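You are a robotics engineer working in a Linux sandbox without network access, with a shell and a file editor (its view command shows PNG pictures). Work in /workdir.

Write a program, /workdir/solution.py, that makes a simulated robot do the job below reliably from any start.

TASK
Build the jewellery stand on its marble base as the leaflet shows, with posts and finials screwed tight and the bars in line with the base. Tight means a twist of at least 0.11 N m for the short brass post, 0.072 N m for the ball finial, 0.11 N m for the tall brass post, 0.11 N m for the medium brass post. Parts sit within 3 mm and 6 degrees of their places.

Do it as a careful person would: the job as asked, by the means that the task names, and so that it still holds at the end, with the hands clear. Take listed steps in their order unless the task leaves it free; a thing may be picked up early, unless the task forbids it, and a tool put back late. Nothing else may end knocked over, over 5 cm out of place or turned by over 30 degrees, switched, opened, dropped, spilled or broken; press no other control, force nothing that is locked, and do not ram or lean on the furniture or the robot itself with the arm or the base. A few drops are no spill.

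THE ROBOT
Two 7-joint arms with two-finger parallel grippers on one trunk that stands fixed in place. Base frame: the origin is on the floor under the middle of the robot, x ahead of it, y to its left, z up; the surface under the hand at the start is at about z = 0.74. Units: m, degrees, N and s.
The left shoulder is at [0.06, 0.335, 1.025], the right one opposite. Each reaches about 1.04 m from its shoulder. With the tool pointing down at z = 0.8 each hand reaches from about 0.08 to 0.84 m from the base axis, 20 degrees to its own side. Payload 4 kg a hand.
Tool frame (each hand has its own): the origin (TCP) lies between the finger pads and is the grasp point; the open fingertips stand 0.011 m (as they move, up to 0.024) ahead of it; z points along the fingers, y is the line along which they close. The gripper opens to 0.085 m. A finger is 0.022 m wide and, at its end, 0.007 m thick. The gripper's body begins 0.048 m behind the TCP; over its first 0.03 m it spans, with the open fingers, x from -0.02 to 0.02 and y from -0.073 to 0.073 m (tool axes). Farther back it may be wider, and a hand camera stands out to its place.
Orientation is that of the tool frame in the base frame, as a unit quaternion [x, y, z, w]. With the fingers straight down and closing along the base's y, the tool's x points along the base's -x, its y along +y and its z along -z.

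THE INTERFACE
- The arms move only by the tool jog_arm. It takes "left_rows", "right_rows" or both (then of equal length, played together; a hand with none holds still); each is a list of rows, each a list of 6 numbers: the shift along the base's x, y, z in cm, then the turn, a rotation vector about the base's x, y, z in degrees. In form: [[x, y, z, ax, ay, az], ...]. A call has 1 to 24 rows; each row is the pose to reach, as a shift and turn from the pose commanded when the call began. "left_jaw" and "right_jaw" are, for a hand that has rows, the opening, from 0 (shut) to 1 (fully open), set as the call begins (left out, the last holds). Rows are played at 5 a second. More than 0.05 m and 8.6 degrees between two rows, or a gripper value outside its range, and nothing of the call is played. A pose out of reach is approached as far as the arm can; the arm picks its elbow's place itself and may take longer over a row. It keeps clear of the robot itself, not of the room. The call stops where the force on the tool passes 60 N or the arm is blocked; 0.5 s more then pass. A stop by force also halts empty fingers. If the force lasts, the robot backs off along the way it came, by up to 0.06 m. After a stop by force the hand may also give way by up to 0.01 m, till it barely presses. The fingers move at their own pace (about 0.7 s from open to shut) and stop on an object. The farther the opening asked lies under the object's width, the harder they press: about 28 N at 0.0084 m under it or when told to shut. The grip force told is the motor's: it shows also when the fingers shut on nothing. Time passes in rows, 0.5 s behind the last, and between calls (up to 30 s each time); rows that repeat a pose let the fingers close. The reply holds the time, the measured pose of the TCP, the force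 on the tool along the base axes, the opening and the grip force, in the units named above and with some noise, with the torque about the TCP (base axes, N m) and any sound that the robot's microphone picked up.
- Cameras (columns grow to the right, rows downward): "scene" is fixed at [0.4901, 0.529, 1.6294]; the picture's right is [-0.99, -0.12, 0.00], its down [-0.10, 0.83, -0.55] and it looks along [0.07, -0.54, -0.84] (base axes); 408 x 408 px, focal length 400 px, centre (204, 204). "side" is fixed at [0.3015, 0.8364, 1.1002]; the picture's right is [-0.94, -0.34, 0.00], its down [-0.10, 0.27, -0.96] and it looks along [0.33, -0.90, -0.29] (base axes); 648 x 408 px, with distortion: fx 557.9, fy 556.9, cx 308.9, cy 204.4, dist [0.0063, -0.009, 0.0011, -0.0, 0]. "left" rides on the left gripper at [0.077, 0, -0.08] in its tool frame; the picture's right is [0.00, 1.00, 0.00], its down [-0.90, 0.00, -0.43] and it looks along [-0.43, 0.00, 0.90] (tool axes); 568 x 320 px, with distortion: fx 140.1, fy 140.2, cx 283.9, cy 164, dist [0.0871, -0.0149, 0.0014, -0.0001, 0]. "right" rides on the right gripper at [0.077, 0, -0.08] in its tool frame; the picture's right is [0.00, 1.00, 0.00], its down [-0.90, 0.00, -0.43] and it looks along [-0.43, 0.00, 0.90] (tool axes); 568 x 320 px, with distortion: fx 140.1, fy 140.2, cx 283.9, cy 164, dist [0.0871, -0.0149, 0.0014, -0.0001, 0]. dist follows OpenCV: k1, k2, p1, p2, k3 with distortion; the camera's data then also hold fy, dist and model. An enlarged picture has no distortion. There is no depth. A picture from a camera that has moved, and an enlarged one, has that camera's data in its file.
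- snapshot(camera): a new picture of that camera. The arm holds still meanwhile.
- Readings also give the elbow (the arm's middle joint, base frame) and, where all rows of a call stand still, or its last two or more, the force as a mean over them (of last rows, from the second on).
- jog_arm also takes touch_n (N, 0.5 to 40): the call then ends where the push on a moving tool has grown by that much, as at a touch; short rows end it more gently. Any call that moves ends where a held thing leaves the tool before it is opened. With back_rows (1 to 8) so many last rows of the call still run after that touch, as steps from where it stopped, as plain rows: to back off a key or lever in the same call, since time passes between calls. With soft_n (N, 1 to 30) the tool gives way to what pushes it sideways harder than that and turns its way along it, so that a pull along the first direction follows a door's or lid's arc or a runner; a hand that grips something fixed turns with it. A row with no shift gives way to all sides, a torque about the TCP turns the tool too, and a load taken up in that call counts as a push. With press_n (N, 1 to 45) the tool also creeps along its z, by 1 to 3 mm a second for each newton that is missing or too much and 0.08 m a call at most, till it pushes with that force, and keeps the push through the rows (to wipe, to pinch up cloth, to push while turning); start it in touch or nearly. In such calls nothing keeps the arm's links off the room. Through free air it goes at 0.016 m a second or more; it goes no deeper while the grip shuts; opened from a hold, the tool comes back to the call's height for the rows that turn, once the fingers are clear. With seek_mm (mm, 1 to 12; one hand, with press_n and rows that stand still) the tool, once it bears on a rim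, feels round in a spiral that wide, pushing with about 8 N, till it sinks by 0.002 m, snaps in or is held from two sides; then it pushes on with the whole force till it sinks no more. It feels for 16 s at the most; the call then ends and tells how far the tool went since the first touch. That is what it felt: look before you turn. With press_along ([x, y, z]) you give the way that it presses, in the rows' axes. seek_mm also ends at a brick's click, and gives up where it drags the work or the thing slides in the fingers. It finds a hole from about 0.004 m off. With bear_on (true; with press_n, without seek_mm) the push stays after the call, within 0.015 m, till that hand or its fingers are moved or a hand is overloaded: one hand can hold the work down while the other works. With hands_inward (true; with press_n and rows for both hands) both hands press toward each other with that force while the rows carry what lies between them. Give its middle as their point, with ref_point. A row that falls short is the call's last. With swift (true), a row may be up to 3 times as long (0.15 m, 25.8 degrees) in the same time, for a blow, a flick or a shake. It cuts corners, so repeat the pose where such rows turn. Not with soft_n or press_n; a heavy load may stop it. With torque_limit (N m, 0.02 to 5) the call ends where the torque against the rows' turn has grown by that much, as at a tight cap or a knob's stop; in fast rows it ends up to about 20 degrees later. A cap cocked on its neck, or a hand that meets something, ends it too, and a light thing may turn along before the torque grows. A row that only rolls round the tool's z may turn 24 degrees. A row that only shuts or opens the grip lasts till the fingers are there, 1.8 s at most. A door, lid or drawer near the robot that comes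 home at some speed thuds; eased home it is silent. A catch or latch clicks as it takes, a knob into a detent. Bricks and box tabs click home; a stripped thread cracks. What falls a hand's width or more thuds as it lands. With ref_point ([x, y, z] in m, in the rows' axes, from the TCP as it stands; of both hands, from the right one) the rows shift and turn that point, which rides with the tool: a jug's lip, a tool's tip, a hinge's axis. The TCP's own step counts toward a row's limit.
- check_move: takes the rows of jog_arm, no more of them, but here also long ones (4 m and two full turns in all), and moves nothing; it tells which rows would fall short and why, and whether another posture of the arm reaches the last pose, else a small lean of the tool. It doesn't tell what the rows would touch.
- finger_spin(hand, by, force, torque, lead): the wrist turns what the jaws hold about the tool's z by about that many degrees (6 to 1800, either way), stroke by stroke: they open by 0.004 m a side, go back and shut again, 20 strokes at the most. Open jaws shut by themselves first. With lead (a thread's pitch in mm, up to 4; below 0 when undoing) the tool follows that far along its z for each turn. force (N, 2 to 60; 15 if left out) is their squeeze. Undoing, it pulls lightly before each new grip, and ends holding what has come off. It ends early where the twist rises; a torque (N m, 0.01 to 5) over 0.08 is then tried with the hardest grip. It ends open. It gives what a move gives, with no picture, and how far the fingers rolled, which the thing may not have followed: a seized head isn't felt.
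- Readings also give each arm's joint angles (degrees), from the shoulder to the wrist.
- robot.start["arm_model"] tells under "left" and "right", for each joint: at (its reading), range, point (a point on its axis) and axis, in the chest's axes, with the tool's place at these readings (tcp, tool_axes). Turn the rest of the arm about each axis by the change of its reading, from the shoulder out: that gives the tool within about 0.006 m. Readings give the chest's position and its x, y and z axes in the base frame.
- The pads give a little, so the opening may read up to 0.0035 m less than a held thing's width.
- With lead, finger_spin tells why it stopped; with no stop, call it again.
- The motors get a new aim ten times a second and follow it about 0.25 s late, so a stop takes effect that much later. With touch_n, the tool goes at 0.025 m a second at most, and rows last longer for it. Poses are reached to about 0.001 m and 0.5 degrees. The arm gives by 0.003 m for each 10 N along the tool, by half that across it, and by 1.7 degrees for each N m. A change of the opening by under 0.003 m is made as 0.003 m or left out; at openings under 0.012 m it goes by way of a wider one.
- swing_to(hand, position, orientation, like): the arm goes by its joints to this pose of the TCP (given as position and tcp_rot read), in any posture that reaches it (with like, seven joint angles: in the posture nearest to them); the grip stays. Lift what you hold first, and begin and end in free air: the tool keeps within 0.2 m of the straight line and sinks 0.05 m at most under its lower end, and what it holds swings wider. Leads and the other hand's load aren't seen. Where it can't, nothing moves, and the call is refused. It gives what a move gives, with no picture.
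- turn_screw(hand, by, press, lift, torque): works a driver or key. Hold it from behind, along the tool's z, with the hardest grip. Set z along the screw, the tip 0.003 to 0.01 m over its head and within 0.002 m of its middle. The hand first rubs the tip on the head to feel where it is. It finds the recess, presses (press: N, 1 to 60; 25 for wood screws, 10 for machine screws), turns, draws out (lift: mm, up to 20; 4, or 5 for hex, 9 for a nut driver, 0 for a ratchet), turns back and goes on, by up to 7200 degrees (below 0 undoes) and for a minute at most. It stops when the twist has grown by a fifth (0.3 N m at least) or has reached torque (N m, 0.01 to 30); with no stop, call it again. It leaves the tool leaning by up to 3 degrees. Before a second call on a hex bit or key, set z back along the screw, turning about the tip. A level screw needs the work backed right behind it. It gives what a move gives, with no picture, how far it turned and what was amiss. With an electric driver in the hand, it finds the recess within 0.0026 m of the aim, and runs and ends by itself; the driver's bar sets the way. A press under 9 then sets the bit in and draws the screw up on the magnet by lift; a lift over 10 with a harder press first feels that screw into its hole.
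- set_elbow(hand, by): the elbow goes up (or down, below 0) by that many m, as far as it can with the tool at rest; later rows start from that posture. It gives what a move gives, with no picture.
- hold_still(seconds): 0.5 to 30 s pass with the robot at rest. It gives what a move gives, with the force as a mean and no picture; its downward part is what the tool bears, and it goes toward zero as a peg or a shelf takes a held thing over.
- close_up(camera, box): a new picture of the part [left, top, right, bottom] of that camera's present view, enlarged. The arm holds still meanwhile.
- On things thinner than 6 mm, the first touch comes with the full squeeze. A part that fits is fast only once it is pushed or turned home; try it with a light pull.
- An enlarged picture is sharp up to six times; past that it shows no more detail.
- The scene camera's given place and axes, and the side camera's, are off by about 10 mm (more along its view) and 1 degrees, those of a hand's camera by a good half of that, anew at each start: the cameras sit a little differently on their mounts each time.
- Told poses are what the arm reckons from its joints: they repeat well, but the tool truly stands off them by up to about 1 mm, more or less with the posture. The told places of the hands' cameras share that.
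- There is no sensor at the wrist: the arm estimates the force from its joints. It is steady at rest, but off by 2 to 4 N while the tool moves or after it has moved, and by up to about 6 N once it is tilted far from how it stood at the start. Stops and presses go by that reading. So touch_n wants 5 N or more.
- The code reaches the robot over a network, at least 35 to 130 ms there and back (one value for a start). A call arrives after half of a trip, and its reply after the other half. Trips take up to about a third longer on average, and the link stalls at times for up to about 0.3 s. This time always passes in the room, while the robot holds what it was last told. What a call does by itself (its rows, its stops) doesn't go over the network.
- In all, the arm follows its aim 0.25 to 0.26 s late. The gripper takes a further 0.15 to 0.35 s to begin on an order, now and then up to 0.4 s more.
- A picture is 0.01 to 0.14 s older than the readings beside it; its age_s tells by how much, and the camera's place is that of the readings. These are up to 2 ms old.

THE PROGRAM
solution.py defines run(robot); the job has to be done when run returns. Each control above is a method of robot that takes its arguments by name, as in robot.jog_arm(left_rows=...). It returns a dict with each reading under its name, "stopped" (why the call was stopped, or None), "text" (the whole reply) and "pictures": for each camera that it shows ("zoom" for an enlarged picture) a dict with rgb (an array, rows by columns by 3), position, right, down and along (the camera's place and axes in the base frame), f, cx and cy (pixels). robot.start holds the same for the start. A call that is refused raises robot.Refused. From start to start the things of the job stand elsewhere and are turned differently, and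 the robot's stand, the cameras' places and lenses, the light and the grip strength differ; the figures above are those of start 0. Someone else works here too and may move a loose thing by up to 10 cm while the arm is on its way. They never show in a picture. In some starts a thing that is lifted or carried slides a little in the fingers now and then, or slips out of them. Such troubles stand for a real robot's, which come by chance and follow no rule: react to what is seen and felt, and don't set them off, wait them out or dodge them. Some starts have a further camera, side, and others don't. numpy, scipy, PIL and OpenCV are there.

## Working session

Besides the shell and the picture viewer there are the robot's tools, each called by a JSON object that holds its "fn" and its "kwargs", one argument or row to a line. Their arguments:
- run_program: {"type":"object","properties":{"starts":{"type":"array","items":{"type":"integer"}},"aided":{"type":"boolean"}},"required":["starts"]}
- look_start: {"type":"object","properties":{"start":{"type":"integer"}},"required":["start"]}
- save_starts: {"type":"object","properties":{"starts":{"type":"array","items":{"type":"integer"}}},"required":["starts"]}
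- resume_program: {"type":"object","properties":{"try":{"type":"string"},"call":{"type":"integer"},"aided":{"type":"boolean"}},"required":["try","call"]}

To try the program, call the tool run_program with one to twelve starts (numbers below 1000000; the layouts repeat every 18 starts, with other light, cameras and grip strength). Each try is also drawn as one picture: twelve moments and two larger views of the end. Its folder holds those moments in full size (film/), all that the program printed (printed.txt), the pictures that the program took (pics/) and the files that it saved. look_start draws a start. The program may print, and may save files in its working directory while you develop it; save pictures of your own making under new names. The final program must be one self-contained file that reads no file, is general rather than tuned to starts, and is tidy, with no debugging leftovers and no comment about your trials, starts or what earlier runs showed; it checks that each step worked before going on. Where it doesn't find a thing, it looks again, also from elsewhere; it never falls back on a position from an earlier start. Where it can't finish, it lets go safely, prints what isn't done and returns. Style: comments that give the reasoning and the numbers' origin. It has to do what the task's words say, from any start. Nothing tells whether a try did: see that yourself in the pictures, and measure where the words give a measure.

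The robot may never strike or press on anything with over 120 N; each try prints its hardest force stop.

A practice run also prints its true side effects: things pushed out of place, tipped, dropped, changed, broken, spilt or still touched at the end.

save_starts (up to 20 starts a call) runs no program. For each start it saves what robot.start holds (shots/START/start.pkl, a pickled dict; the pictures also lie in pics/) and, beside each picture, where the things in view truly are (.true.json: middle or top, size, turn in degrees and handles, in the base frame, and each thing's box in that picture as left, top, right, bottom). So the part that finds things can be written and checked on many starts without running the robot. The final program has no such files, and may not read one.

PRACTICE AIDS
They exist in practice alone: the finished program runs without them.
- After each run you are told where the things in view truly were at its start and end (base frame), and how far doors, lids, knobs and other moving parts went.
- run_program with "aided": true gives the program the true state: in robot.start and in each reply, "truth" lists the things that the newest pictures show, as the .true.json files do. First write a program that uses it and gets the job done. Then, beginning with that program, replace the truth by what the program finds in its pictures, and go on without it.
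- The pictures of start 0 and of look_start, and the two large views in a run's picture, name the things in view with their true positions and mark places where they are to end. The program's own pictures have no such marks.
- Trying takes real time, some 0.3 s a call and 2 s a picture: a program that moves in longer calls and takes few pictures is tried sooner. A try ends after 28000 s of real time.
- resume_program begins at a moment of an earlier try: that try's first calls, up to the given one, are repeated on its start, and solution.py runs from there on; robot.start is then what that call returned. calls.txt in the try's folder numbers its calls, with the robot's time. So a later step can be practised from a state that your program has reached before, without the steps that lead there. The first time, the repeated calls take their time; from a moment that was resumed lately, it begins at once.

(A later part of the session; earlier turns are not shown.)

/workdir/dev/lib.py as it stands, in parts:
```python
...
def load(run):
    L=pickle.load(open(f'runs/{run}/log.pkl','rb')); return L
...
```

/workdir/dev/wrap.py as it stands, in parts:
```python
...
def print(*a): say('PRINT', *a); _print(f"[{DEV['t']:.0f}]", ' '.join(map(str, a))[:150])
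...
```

```bash
cd /workdir; cat dev/mk.py dev/ed.py dev/wrap.py dev/drop.py
```

```text
# mk.py [until=N] [resume=RUN:STEP] [plain]
import sys,glob,pickle,base64
a=dict(x.split('=') if '=' in x else (x,1) for x in sys.argv[1:])
s='\n\n'.join(open(f).read().strip('\n')+'\n' for f in sorted(glob.glob('src/p*.py')))
if 'plain' not in a:
    s+=open('dev/wrap.py').read()
    if 'until' in a: s+=f"DEV['until']={a['until']}\n"
    if 'extra' in a: s+=open(a['extra']).read()
    if 'resume' in a:
        run,step=a['resume'].split(':'); S=pickle.load(open(f'runs/{run}/log.pkl','rb'))['states'][int(step)]
        s+=f"RESUME={base64.b64encode(pickle.dumps(S))!r}\n"; print('resume at call',S['n'])
open('solution.py','w').write(s); compile(s,'solution.py','exec')
def sub(f,a,b):
    f=f if '/' in f else {'h':'src/p0_head.py','t':'src/p1_things.py','v':'src/p2_vision.py','m':'src/p3_motion.py','j':'src/p4_job.py'}[f]
    s=open(f).read(); assert s.count(a)==1,(f,a,s.count(a)); open(f,'w').write(s.replace(a,b))
def cut(f,a,b,new):
    f=f if '/' in f else {'h':'src/p0_head.py','t':'src/p1_things.py','v':'src/p2_vision.py','m':'src/p3_motion.py','j':'src/p4_job.py'}[f]
    s=open(f).read(); assert s.count(a)==1,(f,a,s.count(a)); i=s.index(a); k=s.index(b,i+1) if b else len(s); open(f,'w').write(s[:i]+new+s[k:])


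# ================= development wrapper =================
import pickle, time, traceback, os
np.set_printoptions(precision=4, suppress=True, linewidth=220)
DEV = dict(calls=[], fits=[], n=0, t=0, truth={}, zoom=0, job=None)
LOG = open('log.txt', 'w'); _print = print
def say(*a): _print(f"[{DEV['n']:4d} {DEV['t']:6.1f}]", *a, flush=True, file=LOG)
def print(*a): say('PRINT', *a); _print(f"[{DEV['t']:.0f}]", ' '.join(map(str, a))[:150])
class Spy:
    def __init__(s, robot): s.robot, s.start, s.Refused = robot, robot.start, robot.Refused
    def __getattr__(s, name):
        def call(**k):
            try: r = getattr(s.robot, name)(**k)
            except s.Refused as e: say('REFUSED', name, k, e); raise
            DEV['n'] += 1; DEV['t'] = r.get('t', DEV['t'])
            if name == 'close_up':
                DEV['zoom'] += 1; r['pictures']['zoom']['index'] = DEV['zoom']; DEV['truth'] = r.get('truth') or []
            else:
                extra = [l for l in r['text'].split('\n') if not l.startswith(('left_', 'right_', 'chest', 't:', 'left joints', 'right joints'))]
                extra = ' | '.join(l for l in extra if l.strip())
                extra = extra.split('; the commanded')[0].replace('the force on the tool changed by as much as was asked', 'TOUCH')
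                if extra and ('touch' not in extra or 'sound' in extra or DEV.get('loud')): say('   ', extra[:160], *[(r[h + '_position'], r[h + '_force']) for h in ('left', 'right') if h + '_rows' in k])
            DEV['calls'].append((name, k, {a: b for a, b in r.items() if a not in ('pictures', 'text')}, DEV['job'] and [h.load and pack(h.load) for h in DEV['job'].hands]))
            return r
        return call
_vinit = View.__init__
def vinit(s, camera, picture, blinds=()):
    _vinit(s, camera, picture, blinds); s.meta = {a: b for a, b in picture.items() if a != 'rgb'}; s.truth = DEV['truth']
    DEV.setdefault('views', {})[picture['index']] = dict(meta=s.meta, blinds=blinds, camera=camera, truth=s.truth, png=cv2.imencode('.png', s.rgb)[1])
View.__init__ = vinit
def pack(t): return (t.name, next((k for k, v in {**globals(), **POSTS, **TRAYS}.items() if v is t.shape), None), t.colour, t.foot, t.turn)
def true_of(thing, truth):
    key = {'collar': 'collar', 'bar': 'bar', 'finial': 'finial'}.get(thing.name, thing.name.split()[0] if 'post' in thing.name else thing.name.split()[-1])
    c = [t for t in truth if key in t['name'] and (key != 'pot' or 'lid' not in t['name'])]
    return min(c, key=lambda t: length(t['centre'] - thing.middle)) if c else None
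def err(thing, truth):
    t = true_of(thing, truth)
    return '' if not t else f"err {((thing.middle - t['centre']) * 1000).round(1)}" + (f" tilt {t['tilt']}" if t['tilt'] else '') + (f" yaw {t['yaw']}" if thing.shape is BAR else '')
_fit = fit
def fit(thing, views, freedom, others=(), reaches=(5, 3, 1.5, 1)):
    before = thing.copy(); r = _fit(thing, views, freedom, others, reaches)
    who = traceback.extract_stack(limit=2)[0].name
    if who in ('look_at_load', 'look_at_bar', 'settle_marble'):
        DEV['fits'].append(dict(who=who, n=DEV['n'], before=pack(before), after=pack(thing), views=[v.meta['index'] for v in views], freedom=freedom, others=[pack(o) for o in others], r=r))
        if who != 'look_at_bar':
            say(f"  {who[5:]} {thing.name} z{views[-1].meta['index']}", (r[0] / np.maximum(r[1], 1)).round(2), r[1], 'moved', ((thing.middle - before.middle) * 1000).round(1), err(thing, views[-1].truth))
    return r
_refine = refine
def refine(thing, views, others, loose):
    r = _refine(thing, views, others, loose); a = r[0]
    DEV['fits'].append(dict(who='look_at', n=DEV['n'], before=pack(thing), after=pack(a), views=[v.meta['index'] for v in views], loose=loose, others=[pack(o) for o in others], r=r[1:]))
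    say(f"  at {a.name}{'' if a.upright else f' LYING {azimuth(a.turn[:, 2]):.0f} pitch {np.degrees(np.arcsin(a.turn[2, 2])):.1f}'} z{views[-1].meta['index']}", (r[1] / np.maximum(r[2], 1)).round(2), r[2], 'moved', ((a.middle - thing.middle) * 1000).round(1), err(a, views[-1].truth))
    return r
def traced(cls, name, after):
    f = getattr(cls, name)
    def g(s, *a, **k):
        r = f(s, *a, **k); after(s, r, *a); return r
    setattr(cls, name, g)
traced(Job, 'pick_up', lambda s, r, h, g, yaw: say('FETCHED', g.part.name, h.side, 'tilt', g.tilt, '>', round(g.last_tilt), 'shift', round(g.shift * 1000), 'roll', g.roll, 'bite', round(g.bite * 1000, 1), 'yaw', round(h.pose[3]), 'w', h.width))
traced(Job, 'set_down', lambda s, r, h, pose, place: say('SET DOWN', place.name, place.foot.round(3), 'upright' if place.upright else 'lying'))
traced(Job, 'insert', lambda s, r, hand, onto, rise, yaw: say('INSERTED', r, ((hand.carried().foot - s.seat(s.held, onto, rise).foot) * 1000).round(1)))
traced(Job, 'thread_holds', lambda s, r, *a: say('  holds', r))
traced(Job, 'is_tight', lambda s, r, *a: say('  tight', r))
traced(Job, 'stroke_for', lambda s, r, *a: say('  stroke', r[0].side, r[1:]))
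traced(Job, 'look_at_bar', lambda s, r, bar, finial: say('  skew', round(r, 1), err(bar, DEV['truth'])))
def surveyed(s, r):
    T = [t for v in list(DEV['views'].values())[-30:] for t in v['truth']][::-1]
    say('SURVEY', s.marble.foot[:2], round(s.marble.yaw, 1), [(t.name, t.foot[:2].round(3).tolist(), round(t.yaw)) for t in s.fixtures])
    say('  ', '; '.join(f"{p.name}{'' if p.upright else ' LYING'} {p.middle.round(3)} {err(p, T)}" for p in s.parts if p not in s.mounted and (not p.upright or s.due and p is s.due[0] or T and true_of(p, T) and length(p.middle - true_of(p, T)['centre']) > .003)))
traced(Job, 'survey', surveyed)
def state(job):
    return dict(things=[(t.foot, t.turn) for t in (job.marble, *job.studs, *job.pegs, job.ring, *job.parts)], fixtures=[pack(t) for t in job.fixtures],
                mounted=[job.parts.index(p) for p in job.mounted], tight=[job.parts.index(p) for p in job.tight], finials=[job.parts.index(p) for p in job.finials],
                cams=[(h.camera.offset, h.camera.white) for h in job.hands], lens=[{**h.lens, 'rgb': None} for h in job.hands], mounts=[(h.mount_place, h.mount_axes) for h in job.hands], step=DEV.get('step', 0), n=DEV['n'])
_do = Job.do
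def do(s, step):
    DEV['step'] = DEV.get('step', 0) + 1; DEV['job'] = s
    if DEV['step'] < DEV.get('skip', 0):
        if not s.calibrated: s.survey()
        return True
    if DEV['step'] > DEV.get('until', 99): return False
    s.robot.hold_still(seconds=0.5); DEV.setdefault('states', {})[DEV['step']] = state(s)
    say('STEP', DEV['step'], list(s.steps())[DEV['step'] - 1][0]); return _do(s, step)
Job.do = do
_run = run
def run(robot):
    spy = Spy(robot); t0 = time.process_time()
    if 'RESUME' in globals():
        S = pickle.loads(__import__('base64').b64decode(RESUME)); DEV['skip'] = S['step']
        spy.start = {**robot.start, 'pictures': {side: {**l, 'rgb': np.zeros((320, 568, 3), np.uint8)} for side, l in zip(('left', 'right'), S['lens'])}}
        _survey = Job.survey
        def restore(job):
            Job.survey = _survey; job.calibrated = True
            for t, (foot, turn) in zip((job.marble, *job.studs, *job.pegs, job.ring, *job.parts), S['things']): t.foot, t.turn = foot, turn
            job.fixtures = [Thing(n, {**globals(), **TRAYS}[k], c, f, R) for n, k, c, f, R in S['fixtures']]
            job.tight |= {job.parts[i] for i in S.get('tight', [])}
            job.mounted += [job.parts[i] for i in S['mounted']]; job.finials[:] = [job.parts[i] for i in S['finials']]
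            for h, (o, w), m in zip(job.hands, S['cams'], S['mounts']): h.camera.offset, h.camera.white = o, w; h.mount_place, h.mount_axes = m
        Job.survey = restore
    try: _run(spy)
    except Exception: print(traceback.format_exc()[-150:]); say(traceback.format_exc())
    finally:
        views = {i: {**v, 'camera': None, 'offset': v['camera'].offset, 'white': v['camera'].white} for i, v in DEV.get('views', {}).items()}
        pickle.dump(dict(calls=DEV['calls'], fits=DEV['fits'], views=views, states=DEV.get('states')), open('log.pkl', 'wb'))
        say('cpu', round(time.process_time() - t0), 'rss', __import__('resource').getrusage(0).ru_maxrss >> 10)
# test rig: no screwing, forced drops
RIG = np.random.default_rng(int(1e6 * time.time()) % 99991 + os.getpid())
Job.screw = lambda s, part, *a, **k: s.tight.add(part)
Job.secure = lambda s, index: None
TODROP = {}
def rig_init(s, r, robot):
    pick = lambda l, n: [l[i] for i in RIG.permutation(len(l))[:n]]
    for p in [*pick(s.posts, 3), *pick(s.finials, 2), *pick(s.cones, 2), *pick(s.bars, 1), *pick([*s.collars, s.pot, s.lid], 1)]:
        TODROP[p] = int(RIG.choice([0, 1, 1, 2, 2, 3, 4, 6]))
traced(Job, '__init__', rig_init)
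_jog = Hand.jog
def jog(s, rows, **o):
    part = DEV['job'] and DEV['job'].held
    if s.load and part in TODROP and not o and DEV['step'] > 1:
        TODROP[part] -= 1
        if TODROP[part] < 0:
            del TODROP[part]; rows = np.array(rows); k = int(RIG.integers(len(rows)))
            if k > 1: _jog(s, rows[:k - 1].tolist()); rows = rows[k - 1:] - rows[k - 2]
            load, s.load = s.load, None
            say('DROP', part.name, 'from', (s.pose[:3] + s.axes @ load.foot).round(3), 'rows', len(rows))
            _jog(s, rows[:3].tolist(), **{s.side + '_jaw': min((s.width + 0.012) / 0.085, 1)})
            s.load = load; return _jog(s, [[0] * 6], **{s.side + '_jaw': 0})
    return _jog(s, rows, **o)
Hand.jog = jog
_do2 = Job.do
def do2(s, step):
    n = DEV.get('step', 0) + 1; a = getattr(step, 'args', ())
    need = [a[1]] if 5 <= n <= 10 or n == 18 else [s.posts[a[0]], s.bars[a[0]]] if 11 <= n <= 13 else []
    if any(p not in s.mounted for p in need): DEV['step'] = n; return True
    if not _do2(s, step):
        print('FAILED', n)
        if n == 1: return False
        with suppress(Trouble): s.free_hands()
        s.due = None
    return True
Job.do = do2
ATTEMPTS = 4
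```

```bash
cd /workdir; cat dev/k1.py dev/k2.py dev/lib.py dev/story.py; cat tmp/f10.py; ls runs | tail -30
```

```text
# kinematic stand-in: tests planning on all layouts
import sys,glob,pickle,time,json
for f in sorted(glob.glob('src/p*.py')): exec(compile(open(f).read(),f,'exec'))
np.set_printoptions(precision=3,suppress=True,linewidth=200)
class Fake:
    class Refused(Exception): pass
    def __init__(s,n):
        s.start=pickle.load(open(f'shots/{n}/start.pkl','rb')); s.r={k:v for k,v in s.start.items() if k!='pictures'}; s.t=0; s.calls=0; s.pics=0; s.clamp=None
    def jog_arm(s,**k):
        h=s.job.hands[0 if 'left_rows' in k else 1]; sd=h.side; rows=np.array(k[sd+'_rows']); assert len(rows)<=24
        row=rows[-1]; p=h.pose[:3]+row[:3]/100; R=Rotation.from_rotvec(row[3:],degrees=True).as_matrix()@h.axes; s.r['stopped']=None
        s.t+=len(rows)*.2+.65; s.calls+=1
        if 'touch_n' in k:
            s.t+=max(0,length(row[:3])/2.5-len(rows)*.2)
            if h.load and row[2]<0 and s.clamp is not None:
                z=(p+R@h.load.foot)[2]
                if z<s.clamp: p[2]+=s.clamp-z; s.r['stopped']='touch'
            if h.load and 0<row[2]<.5: p=h.pose[:3]; s.r['stopped']='touch'
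        yaw=h.pose[3]+ (row[5] if abs(row[5])>170 else wrapped(Rotation.from_matrix(R@DOWN).as_euler('ZYX',degrees=True)[0]-h.pose[3]))
        s.r[sd+'_position']=p; s.r[sd+'_tcp_rot']=Rotation.from_matrix(R).as_quat(); s.r[sd+'_joint angles']=[0]*6+[h.sign*(azimuth(p-h.shoulder)+180-yaw)]
        if sd+'_jaw' in k:
            w=k[sd+'_jaw']*.085; s.t+=.8
            if w==0: c=p+R[:,2]*.012; w=min(s.job.parts,key=lambda t:t.gap(c)).shape.width
            s.r[sd+'_grip_width']=w
        return s.r
    def finger_spin(s,**k): s.t+=11; return {**s.r,'stopped':'torque asked'}
    def close_up(s,camera,box):
        s.pics+=1; assert 0<=box[0]<box[2]<=568 and 0<=box[1]<box[3]<=320,box
        return dict(pictures=dict(zoom=s.start['pictures'][camera]))
def layout(job,n):
    T={}
    for f in glob.glob(f'shots/{n}/pics/*.true.json'):
        for t in json.load(open(f))['things']: T[tuple(t['centre'])]=t
    T=list(T.values()); get=lambda w:[t for t in T if w in t['name']]
    bars=sorted(get('walnut'),key=lambda t:t['centre'][0]); d=np.round((np.median([b['centre'] for b in bars],0)-[.555,-.27,.761])/.05)*.05
    job.move_marble(Thing('m',MARBLE,'white',np.array([.573,.01,.76])+d)); job.calibrated=True
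    def put(p,t): p.foot=np.array([*t['centre'][:2],t['foot_top_z'][0]])
    C=sorted(get('collar'),key=lambda t:-t['centre'][1]); c=np.array([t['centre'] for t in C]); ty=azimuth(c[0]-c[-1])-90; R=turned('z',ty); mid=c.mean(0)*[1,1,0]+[0,0,.745]
    for i in range(3): job.collars[i].foot=mid+R@[0,.06-.06*i,0]; job.finials[i].foot=mid+R@[.08,.06-.06*i,0]
    for p in job.posts: put(p,get(p.name.split()[0])[0])
    for p,t in zip(job.bars,bars): put(p,t); p.turn=turned('z',t['yaw']+90)
    for p,t in zip(job.cones,sorted(get('cone'),key=lambda t:t['centre'][1])):
        put(p,t)
        if abs(t['tilt'])>30: p.turn=turned('ZY',[float(sys.argv[2]) if len(sys.argv)>2 else {2:100,7:135}[n],104.4]); p.foot=np.array(t['centre'])-p.turn@CONE.middle; p.foot[2]+=TABLE-p.bottom
    put(job.lid,get('lid')[0]); put(job.pot,[t for t in get('pot') if 'lid' not in t['name']][0])
    job.fixtures=[Thing('tray',TRAYS['blue'],'blue',mid*[1,1,0]+R@[.08,0,.74],R),Thing('tray',TRAYS['dark'],'dark',np.array([.62,-.27,.74])+d),Thing('leaflet',LEAFLET,'white',np.array([(.785 if n in (2,7) else .765)+d[0],.01+d[1],.74]))]
    return [p.name for p in job.parts if p.foot is None],d
def fit(thing,views,*a,**k): return np.array([90]*len(views)),np.array([90]*len(views))
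def calibrate(*a): return True
_ins=Job.insert
def ins(s,hand,onto,rise,yaw):
    s.robot.clamp=onto.foot[2]+rise+s.held.shape.thread*MM; r=_ins(s,hand,onto,rise,yaw); s.robot.clamp=None; return r
Job.insert=ins
_pu=Job.pick_up
def pu(s,h,g,y):
    _pu(s,h,g,y); OUT.append(f"{g.part.name[:3]}:{h.side[0]}{g.tilt}"+(f"s{g.shift*1000:.0f}" if g.shift else '')+(f"r{g.roll}" if g.roll else '')+(f">{g.last_tilt:.0f}" if g.last_tilt!=g.tilt else ''))
Job.pick_up=pu
_sf=Job.stroke_for
def sf(s,p,q): r=_sf(s,p,q); w=f"[{r[0].side[0]}{r[1]-r[2]}]"; OUT[-1]==w or OUT.append(w); return r
Job.stroke_for=sf
_lb=Job.look_at_bar
def lb(s,b,f):
    _lb(s,b,f); k=0 if getattr(b,'q',0) else -18; b.turn=turned('z',k); b.q=1; return k
Job.look_at_bar=lb
for n in eval(sys.argv[1]):
    OUT=[]; rob=Fake(n); job=rob.job=Job(rob); t=time.time()
    try:
        job.overview(False); print(n,layout(job,n))
        for h in job.hands[::-1]: job.calibrate(h,[])
        for name,step in job.steps():
            step()
        job.park()
    except Trouble as e: print('TROUBLE',name,e)
    print('  ',' '.join(OUT)); print('   sim',round(rob.t),'calls',rob.calls,'pics',rob.pics,'cpu',round(time.time()-t),flush=True)
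# plans the stand-up of a lying part from many places
src=open('dev/k1.py').read(); exec(src[:src.index('for n in eval')])
rng=np.random.default_rng(int(sys.argv[1])); which=sys.argv[2]
for trial in range(int(sys.argv[3])):
    n=int(rng.integers(18)) if trial>3 else 2
    OUT=[]; rob=Fake(n); job=rob.job=Job(rob); t=time.time(); a=sys.argv; sys.argv=a[:1]; layout(job,n); sys.argv=a
    for h in job.hands: h.go(h.parking)
    p={'cone':job.cones[2],'post':job.posts[trial%3],'finial':job.finials[0],'pot':job.pot}[which]; hd=rng.uniform(-180,180)
    while True:
        c=np.array([.749,-.095,0]) if trial<=3 and which=='cone' else np.array([rng.uniform(.4,.8),rng.uniform(-.42,.42),0])
        p.turn=turned('ZY',[hd,p.shape.lying[0]]); p.foot=c-p.turn@p.shape.middle; p.foot[2]+=floor_under(c,[job.marble,*job.fixtures])-p.bottom
        if trial<=3 and which=='cone' or min(o.gap(p.placed(p.shape.cloud)+[0,0,.002]).min() for o in job.things(p,job.marble))>.012 and (job.marble.gap(p.placed(p.shape.cloud)).min()>.012 or p.bottom>.759): break
    try: job.fetch(p)
    except Trouble as e: OUT.append('TROUBLE '+str(e))
    print(n,p.name,c[:2].round(3),round(hd),' '.join(OUT),'cpu',round(time.time()-t),flush=True)
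import sys,glob,pickle,time
for f in sorted(glob.glob('src/p*.py')): exec(compile(open(f).read(),f,'exec'))
np.set_printoptions(precision=3,suppress=True,linewidth=200)
def load(run):
    L=pickle.load(open(f'runs/{run}/log.pkl','rb')); return L
def mkview(L,i):
    d=L['views'][i]; c=Camera(); c.offset,c.white=d['offset'],d['white']
    v=View(c,{**d['meta'],'rgb':cv2.imdecode(d['png'],1)},d['blinds']); v.truth=d['truth']; return v
def unpack(p): return Thing(p[0],{**globals(),**POSTS,**TRAYS}[p[1]],p[2],p[3],p[4])
def montage(ims,out,cols=3,scale=1):
    ims=[cv2.resize(np.ascontiguousarray(i),None,fx=scale,fy=scale,interpolation=cv2.INTER_AREA) for i in ims]; ims+=[ims[0]*0]*(-len(ims)%cols)
    cv2.imwrite(out,np.vstack([np.hstack(ims[i:i+cols]) for i in range(0,len(ims),cols)])[...,::-1])
def draw(v,things,col=(255,0,0),im=None):
    im=v.rgb.copy() if im is None else im
    for t in things:
        p,_=outline(v,t,v.hidden())
        for x,y in v.pixels(p).round().astype(int): im[y,x]=col
    return im
class _R:
    Refused=KeyError
    start=pickle.load(open('shots/0/start.pkl','rb'))
def restore(S):
    job=Job(_R); job.calibrated=True
    for t,(foot,turn) in zip((job.marble,*job.studs,*job.pegs,job.ring,*job.parts),S['things']): t.foot,t.turn=foot,turn
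    job.fixtures=[unpack(p) for p in S['fixtures']]; job.mounted+=[job.parts[i] for i in S['mounted']]; job.finials[:]=[job.parts[i] for i in S['finials']]
    return job
import sys,re
for run in sys.argv[1:]:
    out=[]; cur=None
    for l in open(run+'/log.txt'):
        l=l[14:].strip()
        if l.startswith('STEP'): cur=None
        if l.startswith('DROP'):
            m=re.match(r'DROP (.*) from \[(.*)\]',l); p=[float(x) for x in m[2].split()]; cur=[f"{m[1]}@{p[2]:.2f}:"]; out.append(cur); cur.append(''); cur.pop()
        elif cur is not None:
            if l.startswith('FETCHED'): m=re.search(r'tilt (\S+) > (\S+)',l); cur.append('F'+(f'({m[1]}>{m[2]})' if m[1]!=m[2] else ''))
            elif l.startswith('SET DOWN'): cur.append('up' if 'upright' in l else 'lay')
            elif l.startswith('INSERTED'): cur.append('IN' if 'True' in l else 'no')
            elif l.startswith('PRINT'):
                t=next((v for k,v in (('slipped','slip'),('fell short','SHORT'),('no hand','NOHAND'),('not where','WHERE'),('not meet','MEET'),('FAILED','FAILED'),('clear way','WAY'),('not sit','SIT'),('come to stand','LOOP'),('built','')) if k in l),l[6:50])
                if len(cur)>1 or t!='slip': cur.append(t)
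            elif l.startswith('at ') and 'LYING' in l and '~' not in cur: cur.append('~')
    print(run[9:],' | '.join(' '.join(c[:14]) for c in out))
exec(open('dev/lib.py').read())
for run,c,hd,pitch in (('025_start1',[.748,.258,.752],43,11),('025_start12',[.794,.321,.756],-17,20)):
    L=load(run); job=restore(L['states'][6]); p=job.posts[0]; print(run,'believed',azimuth(p.turn[:,2]).round(),np.degrees(np.arcsin(p.turn[2,2])).round(),job.fixtures[-1].foot,[q.foot for q in job.posts[1:]])
    job.tray_pins=[Thing('pin',TRAY_PIN,'dark',q.foot) for q in restore(L['states'][2]).posts]
    p.turn=turned('ZY',[hd,90+pitch]); p.foot=np.array(c)-p.turn@p.shape.middle
    for name in ('all','no posts'):
        if name=='no posts':
            for q in job.posts[1:]: q.foot=None
        room=Room(job.things(p),p.bottom); out=[]
        for tilt,shift,flip,roll in product(range(-48,49,12),(-.018,-.009,0,.009,.018),(0,180),range(-24,25,6)):
            g=Grip(p,tilt,shift,flip,roll,stand=False)
            for h in job.hands[:1]:
                r=room_for(h,g.picking(g.yaws(p)),room,.026).max()
                if r>TIGHT: out.append((float(round(r*1000,1)),tilt,shift,flip,roll,float(round(g.bite*1000,1)),bool(g.is_sound())))
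        print(name,len(out),sorted(out,key=lambda o:(-int(o[-1]),-o[0]))[:8])
022_start36
023_start20
023_start22
023_start31
023_start36
024_start55
024_start57
024_start59
024_start60
024_start61
024_start62
024_start63
024_start64
024_start65
024_start66
024_start68
024_start69
025_start1
025_start10
025_start11
025_start12
025_start15
025_start16
025_start17
025_start2
025_start3
025_start4
025_start6
025_start9
026_start16
```

```bash
cd /workdir; cat > tmp/j2.py <<'E'
import pickle,glob,numpy as np
for r in sorted(glob.glob('runs/02[45]_*')):
    try: L=pickle.load(open(r+'/log.pkl','rb'))
    except Exception as e: print(r,'no log'); continue
    C=[c[2] for c in L['calls'] if 'left_joint angles' in c[2]]
    out=[]
    for s in ('left','right'):
        J=np.array([c[s+'_joint angles'] for c in C]); P=np.array([c[s+'_position'] for c in C])
        neg=J[:,1]<0
        out.append(f"{s} min j2 {J[:,1].min():.0f} neg {neg.sum()}/{len(J)} first {np.argmax(neg) if neg.any() else ''} {P[np.argmax(neg)].round(2) if neg.any() else ''} j1 {J[:,0].min():.0f}..{J[:,0].max():.0f}")
    print(r[5:],' | '.join(out))
E
python tmp/j2.py
```

```text
runs/024_start55 no log
024_start57 left min j2 8 neg 0/784 first   j1 -17..82 | right min j2 6 neg 0/784 first   j1 -53..55
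024_start59 left min j2 8 neg 0/805 first   j1 -17..60 | right min j2 7 neg 0/805 first   j1 -54..49
024_start60 left min j2 8 neg 0/273 first   j1 -8..84 | right min j2 11 neg 0/273 first   j1 -82..39
024_start61 left min j2 8 neg 0/825 first   j1 -19..83 | right min j2 8 neg 0/825 first   j1 -56..63
024_start62 left min j2 8 neg 0/808 first   j1 -19..74 | right min j2 8 neg 0/808 first   j1 -53..61
024_start63 left min j2 8 neg 0/838 first   j1 -31..66 | right min j2 8 neg 0/838 first   j1 -56..47
024_start64 left min j2 8 neg 0/805 first   j1 -14..62 | right min j2 9 neg 0/805 first   j1 -62..44
024_start65 left min j2 8 neg 0/812 first   j1 -42..78 | right min j2 5 neg 0/812 first   j1 -3..74
024_start66 left min j2 8 neg 0/537 first   j1 -41..82 | right min j2 8 neg 0/537 first   j1 -61..44
024_start68 left min j2 8 neg 0/833 first   j1 -18..76 | right min j2 8 neg 0/833 first   j1 -49..59
runs/024_start69 no log
025_start1 left min j2 8 neg 0/613 first   j1 -7..95 | right min j2 8 neg 0/613 first   j1 -27..83
025_start10 left min j2 -83 neg 513/732 first 219 [0.38 0.48 1.02] j1 -18..176 | right min j2 8 neg 0/732 first   j1 -66..82
025_start11 left min j2 8 neg 0/666 first   j1 -20..87 | right min j2 2 neg 0/666 first   j1 -24..72
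025_start12 left min j2 8 neg 0/678 first   j1 -28..85 | right min j2 8 neg 0/678 first   j1 -34..87
025_start15 left min j2 8 neg 0/1081 first   j1 -8..93 | right min j2 8 neg 0/1081 first   j1 -57..87
025_start16 left min j2 -89 neg 606/606 first 0 [0.46 0.29 1.07] j1 94..176 | right min j2 3 neg 0/606 first   j1 -24..80
025_start17 left min j2 8 neg 0/626 first   j1 -16..91 | right min j2 8 neg 0/626 first   j1 -19..83
025_start2 left min j2 7 neg 0/700 first   j1 -43..93 | right min j2 -89 neg 426/700 first 274 [ 0.38 -0.48  1.02] j1 -73..176
025_start3 left min j2 8 neg 0/621 first   j1 -29..85 | right min j2 8 neg 0/621 first   j1 -35..86
025_start4 left min j2 8 neg 0/842 first   j1 -10..84 | right min j2 -84 neg 250/842 first 592 [ 0.38 -0.48  1.02] j1 -37..176
025_start6 left min j2 9 neg 0/631 first   j1 -3..85 | right min j2 8 neg 0/631 first   j1 -79..78
025_start9 left min j2 8 neg 0/759 first   j1 -35..95 | right min j2 8 neg 0/759 first   j1 -34..87
```

```bash
cd /workdir; grep -H "slipped" runs/0{1,2}[0-46-9]_*/log.txt runs/015_*/log.txt 2>/dev/null | sed 's/log.txt//' | cut -c1-130 | head -40; python dev/story.py runs/025_*
```

```text
runs/023_start22/:[ 137  193.7] PRINT the collar slipped out of the fingers; looking again
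runs/024_start57/:[ 371  684.8] PRINT Trouble: the bar slipped out of the fingers.
runs/024_start65/:[ 168  217.5] PRINT Trouble: the short post slipped out of the fingers.
runs/024_start66/:[ 457  747.6] PRINT Trouble: the finial slipped out of the fingers.
start1 short post@0.78: NOHAND NOHAND NOHAND FAILED | medium post@0.77: IN | tall post@0.74: F IN | bar@0.94: F IN | pink cone@0.78: F IN | cream cone@0.79: ~ F lay F(-42>53) up F IN | pot@0.83: F IN
start10 short post@0.79: F IN | medium post@0.81: ~ F lay F(-26>64) up F IN | tall post@0.78: F SHORT up F IN | finial@0.87: SHORT SHORT SHORT FAILED | finial@0.91: ~ NOHAND NOHAND NOHAND FAILED | pink cone@0.78: SHORT SHORT SHORT FAILED | teal cone@0.86: SHORT SHORT SHORT FAILED | lid@0.87: SHORT SHORT SHORT FAILED
start11 collar@0.74: F IN | short post@0.74: F IN | medium post@0.84: F IN | tall post@0.77: IN | finial@0.74: F IN | finial@0.94: ~ F lay F(-10>58) up F IN | pink cone@0.79: F IN | teal cone@0.74: F IN
start12 short post@0.78: NOHAND NOHAND NOHAND FAILED | medium post@0.78: F IN | tall post@0.74: F IN | finial@0.84: F IN | finial@0.81: ~ F lay F(30>-40) up F IN | pink cone@0.79: NOHAND ~ F(42>-41) up F IN | teal cone@0.78: F IN | pot@0.80: F IN
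start15 short post@0.75: F IN | medium post@0.84: F IN | tall post@0.79: ~ F lay F(30>-60) up F IN | bar@0.94: MEET MEET MEET FAILED | finial@0.84: MEET ~ F(26>-42) up F IN | pink cone@0.78: F IN | cream cone@0.79: F up F up F up F up F up F up F | pot@0.74: F IN
start16 collar@0.74: F SHORT up F SHORT up F SHORT FAILED up | short post@0.81: ~ F SHORT lay F(-34>56) up SHORT SHORT FAILED | medium post@0.74: F SHORT up F SHORT up F IN | pink cone@0.77: SHORT SHORT SHORT FAILED | cream cone@0.86: SHORT SHORT SHORT FAILED
start17 collar@0.78: F IN | short post@0.81: F IN | medium post@0.74: F IN | tall post@0.79: F IN | bar@0.87: NOHAND NOHAND NOHAND FAILED | finial@0.74: F IN | teal cone@0.85: | cream cone@0.78: F IN
start2 collar@0.74: F IN | short post@0.79: ~ F lay F(-18>72) SHORT lay F(-22>68) up F IN | medium post@0.79: SHORT SHORT SHORT FAILED | pink cone@0.78: F SHORT SHORT SHORT FAILED | cream cone@0.77: up SHORT ~ F(54>-41) up F IN
start3 collar@0.79: WHERE WHERE WHERE FAILED | medium post@0.79: F IN | tall post@0.78: F IN | bar@0.95: F IN | finial@0.95: F WAY up ~ WHERE F IN | teal cone@0.86: ~ F(-42>53) up F IN | cream cone@0.78: F IN
start4 collar@0.79: WHERE WHERE SIT FAILED | medium post@0.79: ~ F lay WHERE F(-38>52) up F IN | tall post@0.79: ~ F lay F(30>-60) up F IN | bar@0.93: F IN | finial@0.90: ~ F(26>-42) up slip F IN | finial@0.94: F IN | pink cone@0.79: ~ F(-42>53) up F IN | cream cone@0.74: F SHORT SHORT SHORT FAILED
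start6 short post@0.74: F IN | medium post@0.81: F IN | tall post@0.77: F IN | bar@0.94: NOHAND NOHAND NOHAND FAILED | finial@0.89: IN | teal cone@0.83: F IN | cream cone@0.81: F IN | lid@0.85: F IN
start9 short post@0.79: F IN | medium post@0.78: F IN | tall post@0.79: F slip F IN | bar@0.90: F IN | finial@0.78: F IN | finial@0.90: ~ F(-22>46) up F IN | pink cone@0.74: F IN | cream cone@0.79: ~ F(-30>65) up F IN | lid@0.82: F IN
```

```bash
cd /workdir; grep -n -A12 "DROP bar" runs/025_start6/log.txt | cut -c1-260 | head -24; grep -n -A10 "DROP bar" runs/025_start17/log.txt | cut -c1-260 | head -14; grep -n -A14 "DROP collar" runs/025_start3/log.txt | cut -c1-260;  grep -n -A18 "DROP collar" runs/025_start4/log.txt | cut -c1-260; cat dev/fail.py
```

```text
99:[ 414  606.2] DROP bar from [ 0.614 -0.098  0.939] rows 2
100-[ 415  607.7]     heard: thud ([0.6471, -0.0908, 0.9653], [-2.7, -1.1, 0.5])
101-[ 416  609.1] PRINT Trouble: the bar slipped out of the fingers.
102-[ 444  641.3]   e_marble brass z143 [0.   0.77 0.88 0.84 0.89 0.   0.91 0.84 0.79 0.81 0.84 0.88] [  0  86 266 311  85   0 150 314 214 278 356 156] moved [0.1 0.8 0. ] err [-44.4   0.3  -6. ]
103-[ 444  641.3] SURVEY [ 0.5731 -0.0899] -0.1 [('tray', [0.602, 0.178], 1), ('tray', [0.622, -0.37], 1), ('leaflet', [0.783, -0.011], -1)]
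104-[ 444  641.3]    bar [ 0.639 -0.092  0.77 ] err [-0.   0.3  0. ] yaw -89.0; finial [0.603 0.118 0.757] err [  1.5 -61.1  -0. ]
105-[ 444  641.3] PRINT Trouble: no hand can take the bar from where it is.
106-[ 472  694.7]   e_marble brass z155 [0.   0.73 0.89 0.85 0.86 0.   0.92 0.8  0.76 0.8  0.79 0.88] [  0  86 266 311  88   0 150 312 232 277 356 155] moved [0.  0.8 0. ] err [-44.6   0.4  -6. ]
107-[ 472  694.7] SURVEY [ 0.5731 -0.0899] -0.1 [('tray', [0.602, 0.178], 1), ('tray', [0.622, -0.37], 1), ('leaflet', [0.783, -0.011], -1)]
108-[ 472  694.7]    bar [ 0.639 -0.092  0.77 ] err [-0.1  0.3  0. ] yaw -89.0; finial [0.603 0.118 0.757] err [  1.4 -61.3  -0. ]
109-[ 472  694.7] PRINT Trouble: no hand can take the bar from where it is.
110-[ 500  745.7]   e_marble brass z167 [0.   0.79 0.87 0.83 0.91 0.   0.93 0.81 0.77 0.81 0.82 0.9 ] [  0  85 267 314  85   0 151 310 208 276 358 154] moved [-0.   0.8  0. ] err [-44.6   0.4  -6. ]
111-[ 500  745.7] SURVEY [ 0.5731 -0.0899] -0.1 [('tray', [0.602, 0.178], 1), ('tray', [0.622, -0.37], 1), ('leaflet', [0.783, -0.011], -1)]
104:[ 441  624.5] DROP bar from [ 0.51  -0.182  0.869] rows 10
105-[ 442  626.2]     heard: thud ([0.513, -0.0714, 0.8968], [-0.6, 1.9, -0.4])
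106-[ 443  627.6] PRINT Trouble: the bar slipped out of the fingers.
107-[ 470  655.4]   e_marble brass z152 [0.79 0.81 0.73 0.79 0.78 0.77 0.   0.68 0.86 0.89 0.7  0.  ] [ 99 304 208 278 288  91   0 208 311 363 196   0] moved [-0.  -0.7  0. ] err [-43.2  -0.2  -6. ]
108-[ 470  655.4] SURVEY [0.5731 0.0592] -0.1 [('tray', [0.608, 0.34], 3), ('tray', [0.62, -0.222], 1), ('leaflet', [0.784, 0.059], 0)]
109-[ 470  655.4]    bar [ 0.552 -0.113  0.75 ] err [-0.1 -1.2  0. ] yaw 178.0; finial [0.611 0.279 0.757] err [  1.8 -59.8  -0. ]
110-[ 470  655.4] PRINT Trouble: no hand can take the bar from where it is.
111-[ 497  703.5]   e_marble brass z164 [0.91 0.71 0.73 0.78 0.81 0.8  0.   0.66 0.87 0.88 0.7  0.  ] [ 96 301 211 275 288  92   0 208 316 364 195   0] moved [ 0.2 -0.7  0. ] err [-43.   -0.2  -6. ]
112-[ 497  703.5] SURVEY [0.5731 0.0592] -0.1 [('tray', [0.608, 0.34], 3), ('tray', [0.622, -0.222], 0), ('leaflet', [0.785, 0.058], 0)]
113-[ 497  703.5]    bar [ 0.552 -0.113  0.75 ] err [ 0.4 -1.3  0. ] yaw 178.0; finial [0.611 0.279 0.757] err [  2.  -60.3  -0. ]
114-[ 497  703.5] PRINT Trouble: no hand can take the bar from where it is.
9:[  73  127.0] DROP collar from [0.627 0.144 0.792] rows 2
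10-[  75  129.9] PRINT Trouble: the collar slipped out of the fingers.
11-[ 102  158.3]   e_marble brass z42 [0.74 0.73 0.81 0.92 0.81 0.8  0.   0.78 0.82 0.89 0.82 0.  ] [ 43 132 112 120 140  45   0 100 121 132 107   0] moved [-0.2  0.2  0. ] err [-64.5 -95.8  -4.5] tilt 38
12-[ 102  158.3] SURVEY [0.6234 0.061 ] 0.1 [('tray', [0.656, 0.33], -1), ('tray', [0.67, -0.22], 1), ('leaflet', [0.822, 0.138], 0)]
13-[ 102  158.3]    collar [0.662 0.169 0.765] err [-12.7  11.5  -8. ] tilt 38; finial [0.654 0.27  0.757] err [ -2.1 -59.   -0. ]
14-[ 109  187.8]   at collar z44 [0.26 0.62] [153 177] moved [ 9.8 -8.5  2.2] err [-3.   3.  -5.8] tilt 38
15-[ 109  187.8] PRINT Trouble: the collar is not where it was expected.
16-[ 136  215.7]   e_marble brass z56 [0.7  0.77 0.8  0.95 0.87 0.73 0.   0.76 0.85 0.89 0.83 0.  ] [ 43 133 112 120 140  45   0 101 121 132 106   0] moved [-0.2  0.2  0. ] err [-64.5 -95.9  -4.5] tilt 38
17-[ 136  215.7] SURVEY [0.6234 0.061 ] 0.1 [('tray', [0.656, 0.33], -1), ('tray', [0.67, -0.22], 1), ('leaflet', [0.822, 0.137], 0)]
18-[ 136  215.7]    collar [0.662 0.169 0.765] err [-12.7  11.5  -8. ] tilt 38; finial [0.654 0.27  0.757] err [ -1.7 -59.2  -0. ]
19-[ 141  244.3]   at collar z58 [0.65 0.29] [187 172] moved [ 9.6 -7.7  1.3] err [-3.1  3.8 -6.7] tilt 38
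20-[ 141  244.3] PRINT Trouble: the collar is not where it was expected.
21-[ 168  272.8]   e_marble brass z70 [0.73 0.78 0.82 0.93 0.83 0.78 0.   0.76 0.83 0.89 0.86 0.  ] [ 44 134 112 120 140  45   0 101 121 131 106   0] moved [0.  0.5 0. ] err [-64.3 -95.5  -4.5] tilt 38
22-[ 168  272.8] SURVEY [0.6234 0.061 ] 0.1 [('tray', [0.656, 0.33], -1), ('tray', [0.672, -0.22], 1), ('leaflet', [0.822, 0.138], 0)]
23-[ 168  272.8]    collar [0.662 0.169 0.765] err [-12.7  11.5  -8. ] tilt 38; finial [0.654 0.27  0.757] err [ -1.6 -58.6  -0. ]
9:[  73  128.1] DROP collar from [0.627 0.043 0.791] rows 2
10-[  75  131.2] PRINT Trouble: the collar slipped out of the fingers.
11-[ 102  159.4]   e_marble brass z42 [0.75 0.72 0.8  0.88 0.79 0.   0.81 0.72 0.82 0.86 0.82 0.91] [  4  88 112 120  84   0  74 129 110 119 139  64] moved [-0.4  0.1  0. ] err [-57.6 -97.   -6.5] tilt 47
12-[ 102  159.4] SURVEY [ 0.6226 -0.04  ] -0.0 [('tray', [0.65, 0.24], 0), ('tray', [0.67, -0.32], -1), ('leaflet', [0.803, 0.011], 1)]
13-[ 102  159.4]    collar [0.662 0.067 0.765] err [ -5.3  10.4 -10. ] tilt 47; finial [0.649 0.179 0.757] err [ -1.2 -60.7  -0. ]
14-[ 110  192.2]   at collar z44 [0.28 0.58] [200 145] moved [  1.6 -10.2   2.1] err [-3.8  0.3 -7.9] tilt 47
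15-[ 110  192.2] PRINT Trouble: the collar is not where it was expected.
16-[ 137  220.3]   e_marble brass z56 [0.33 0.74 0.81 0.87 0.8  0.   0.75 0.73 0.82 0.86 0.81 0.87] [  3  87 112 119  82   0  73 132 109 120 139  62] moved [-0.4  0.   0. ] err [-57.6 -97.   -6.5] tilt 47
17-[ 137  220.3] SURVEY [ 0.6226 -0.04  ] -0.0 [('tray', [0.65, 0.24], 0), ('tray', [0.67, -0.32], -1), ('leaflet', [0.803, 0.011], 1)]
18-[ 137  220.3]    collar [0.662 0.067 0.765] err [ -5.3  10.4 -10. ] tilt 47; finial [0.649 0.179 0.757] err [ -0.8 -60.7  -0. ]
19-[ 142  249.8]   at collar z58 [0.5  0.35] [200 200] moved [ 3.6 -9.3  2.1] err [-1.7  1.1 -7.9] tilt 47
20-[ 142  249.8] PRINT Trouble: the collar is not where it was expected.
21-[ 169  278.8]   e_marble brass z70 [0.75 0.73 0.85 0.89 0.78 0.   0.8  0.72 0.83 0.85 0.83 0.85] [  4  88 112 119  83   0  74 131 109 119 139  62] moved [-0.5  0.   0. ] err [-57.7 -97.   -6.5] tilt 47
22-[ 169  278.8] SURVEY [ 0.6226 -0.04  ] -0.0 [('tray', [0.65, 0.24], 0), ('tray', [0.67, -0.32], -1), ('leaflet', [0.803, 0.011], 1)]
23-[ 169  278.8]    collar [0.662 0.067 0.765] err [ -5.3  10.4 -10. ] tilt 47; finial [0.649 0.179 0.757] err [ -1.1 -60.9  -0. ]
24-[ 176  312.3]   at collar z72 [0.52 0.65] [200 170] moved [ 2.8 -8.5  3.6] err [-2.5  1.9 -6.4] tilt 47
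25-[ 176  312.3] PRINT Trouble: the collar does not sit on the stud.
26-[ 176  312.3] PRINT FAILED 2
27-[ 179  316.0] STEP 3 the middle collar
# fail.py RUN:regex ... : overview crop of the due part at the survey before the n-th matching trouble
exec(open('dev/lib.py').read())
import re
ims=[]
for a in sys.argv[1:]:
    run,pat,*k=a.split(':'); lines=open(f'runs/{run}/log.txt').read().split('\n'); L=load(run)
    i=[i for i,l in enumerate(lines) if 'PRINT' in l and re.search(pat,l)][int(k[0]) if k else 0]
    s=max(j for j in range(i) if 'SURVEY' in lines[j]); n=int(re.match(r'\[\s*(\d+)',lines[s])[1]); z=sum(c[0]=='close_up' for c in L['calls'][:n])
    print(a,lines[s+1][13:260]); word=pat.split()[-1]
    m=re.search(word+r'(?: LYING)? \[([^\]]*)\]',lines[s+1]); p=np.array(m[1].split(),float)
    V=[mkview(L,j) for j in range(z-11,z+1)]; V=[v for v in V if (np.abs(v.pixels(p)-[284,160])<[240,130]).all() and not v.hidden()[tuple(v.pixels(p)[::-1].astype(int))]]
    V.sort(key=lambda v:length((v.place-p)[:2]))
    for v in V[:2]:
        c=v.pixels(p); ims.append(cv2.resize(cv2.getRectSubPix(v.rgb,(140,140),tuple(map(float,c))),None,fx=2,fy=2,interpolation=cv2.INTER_CUBIC))
    ims+=[ims[0]*0]*(len(ims)%2)
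montage(ims,'tmp/a.png',4)
```

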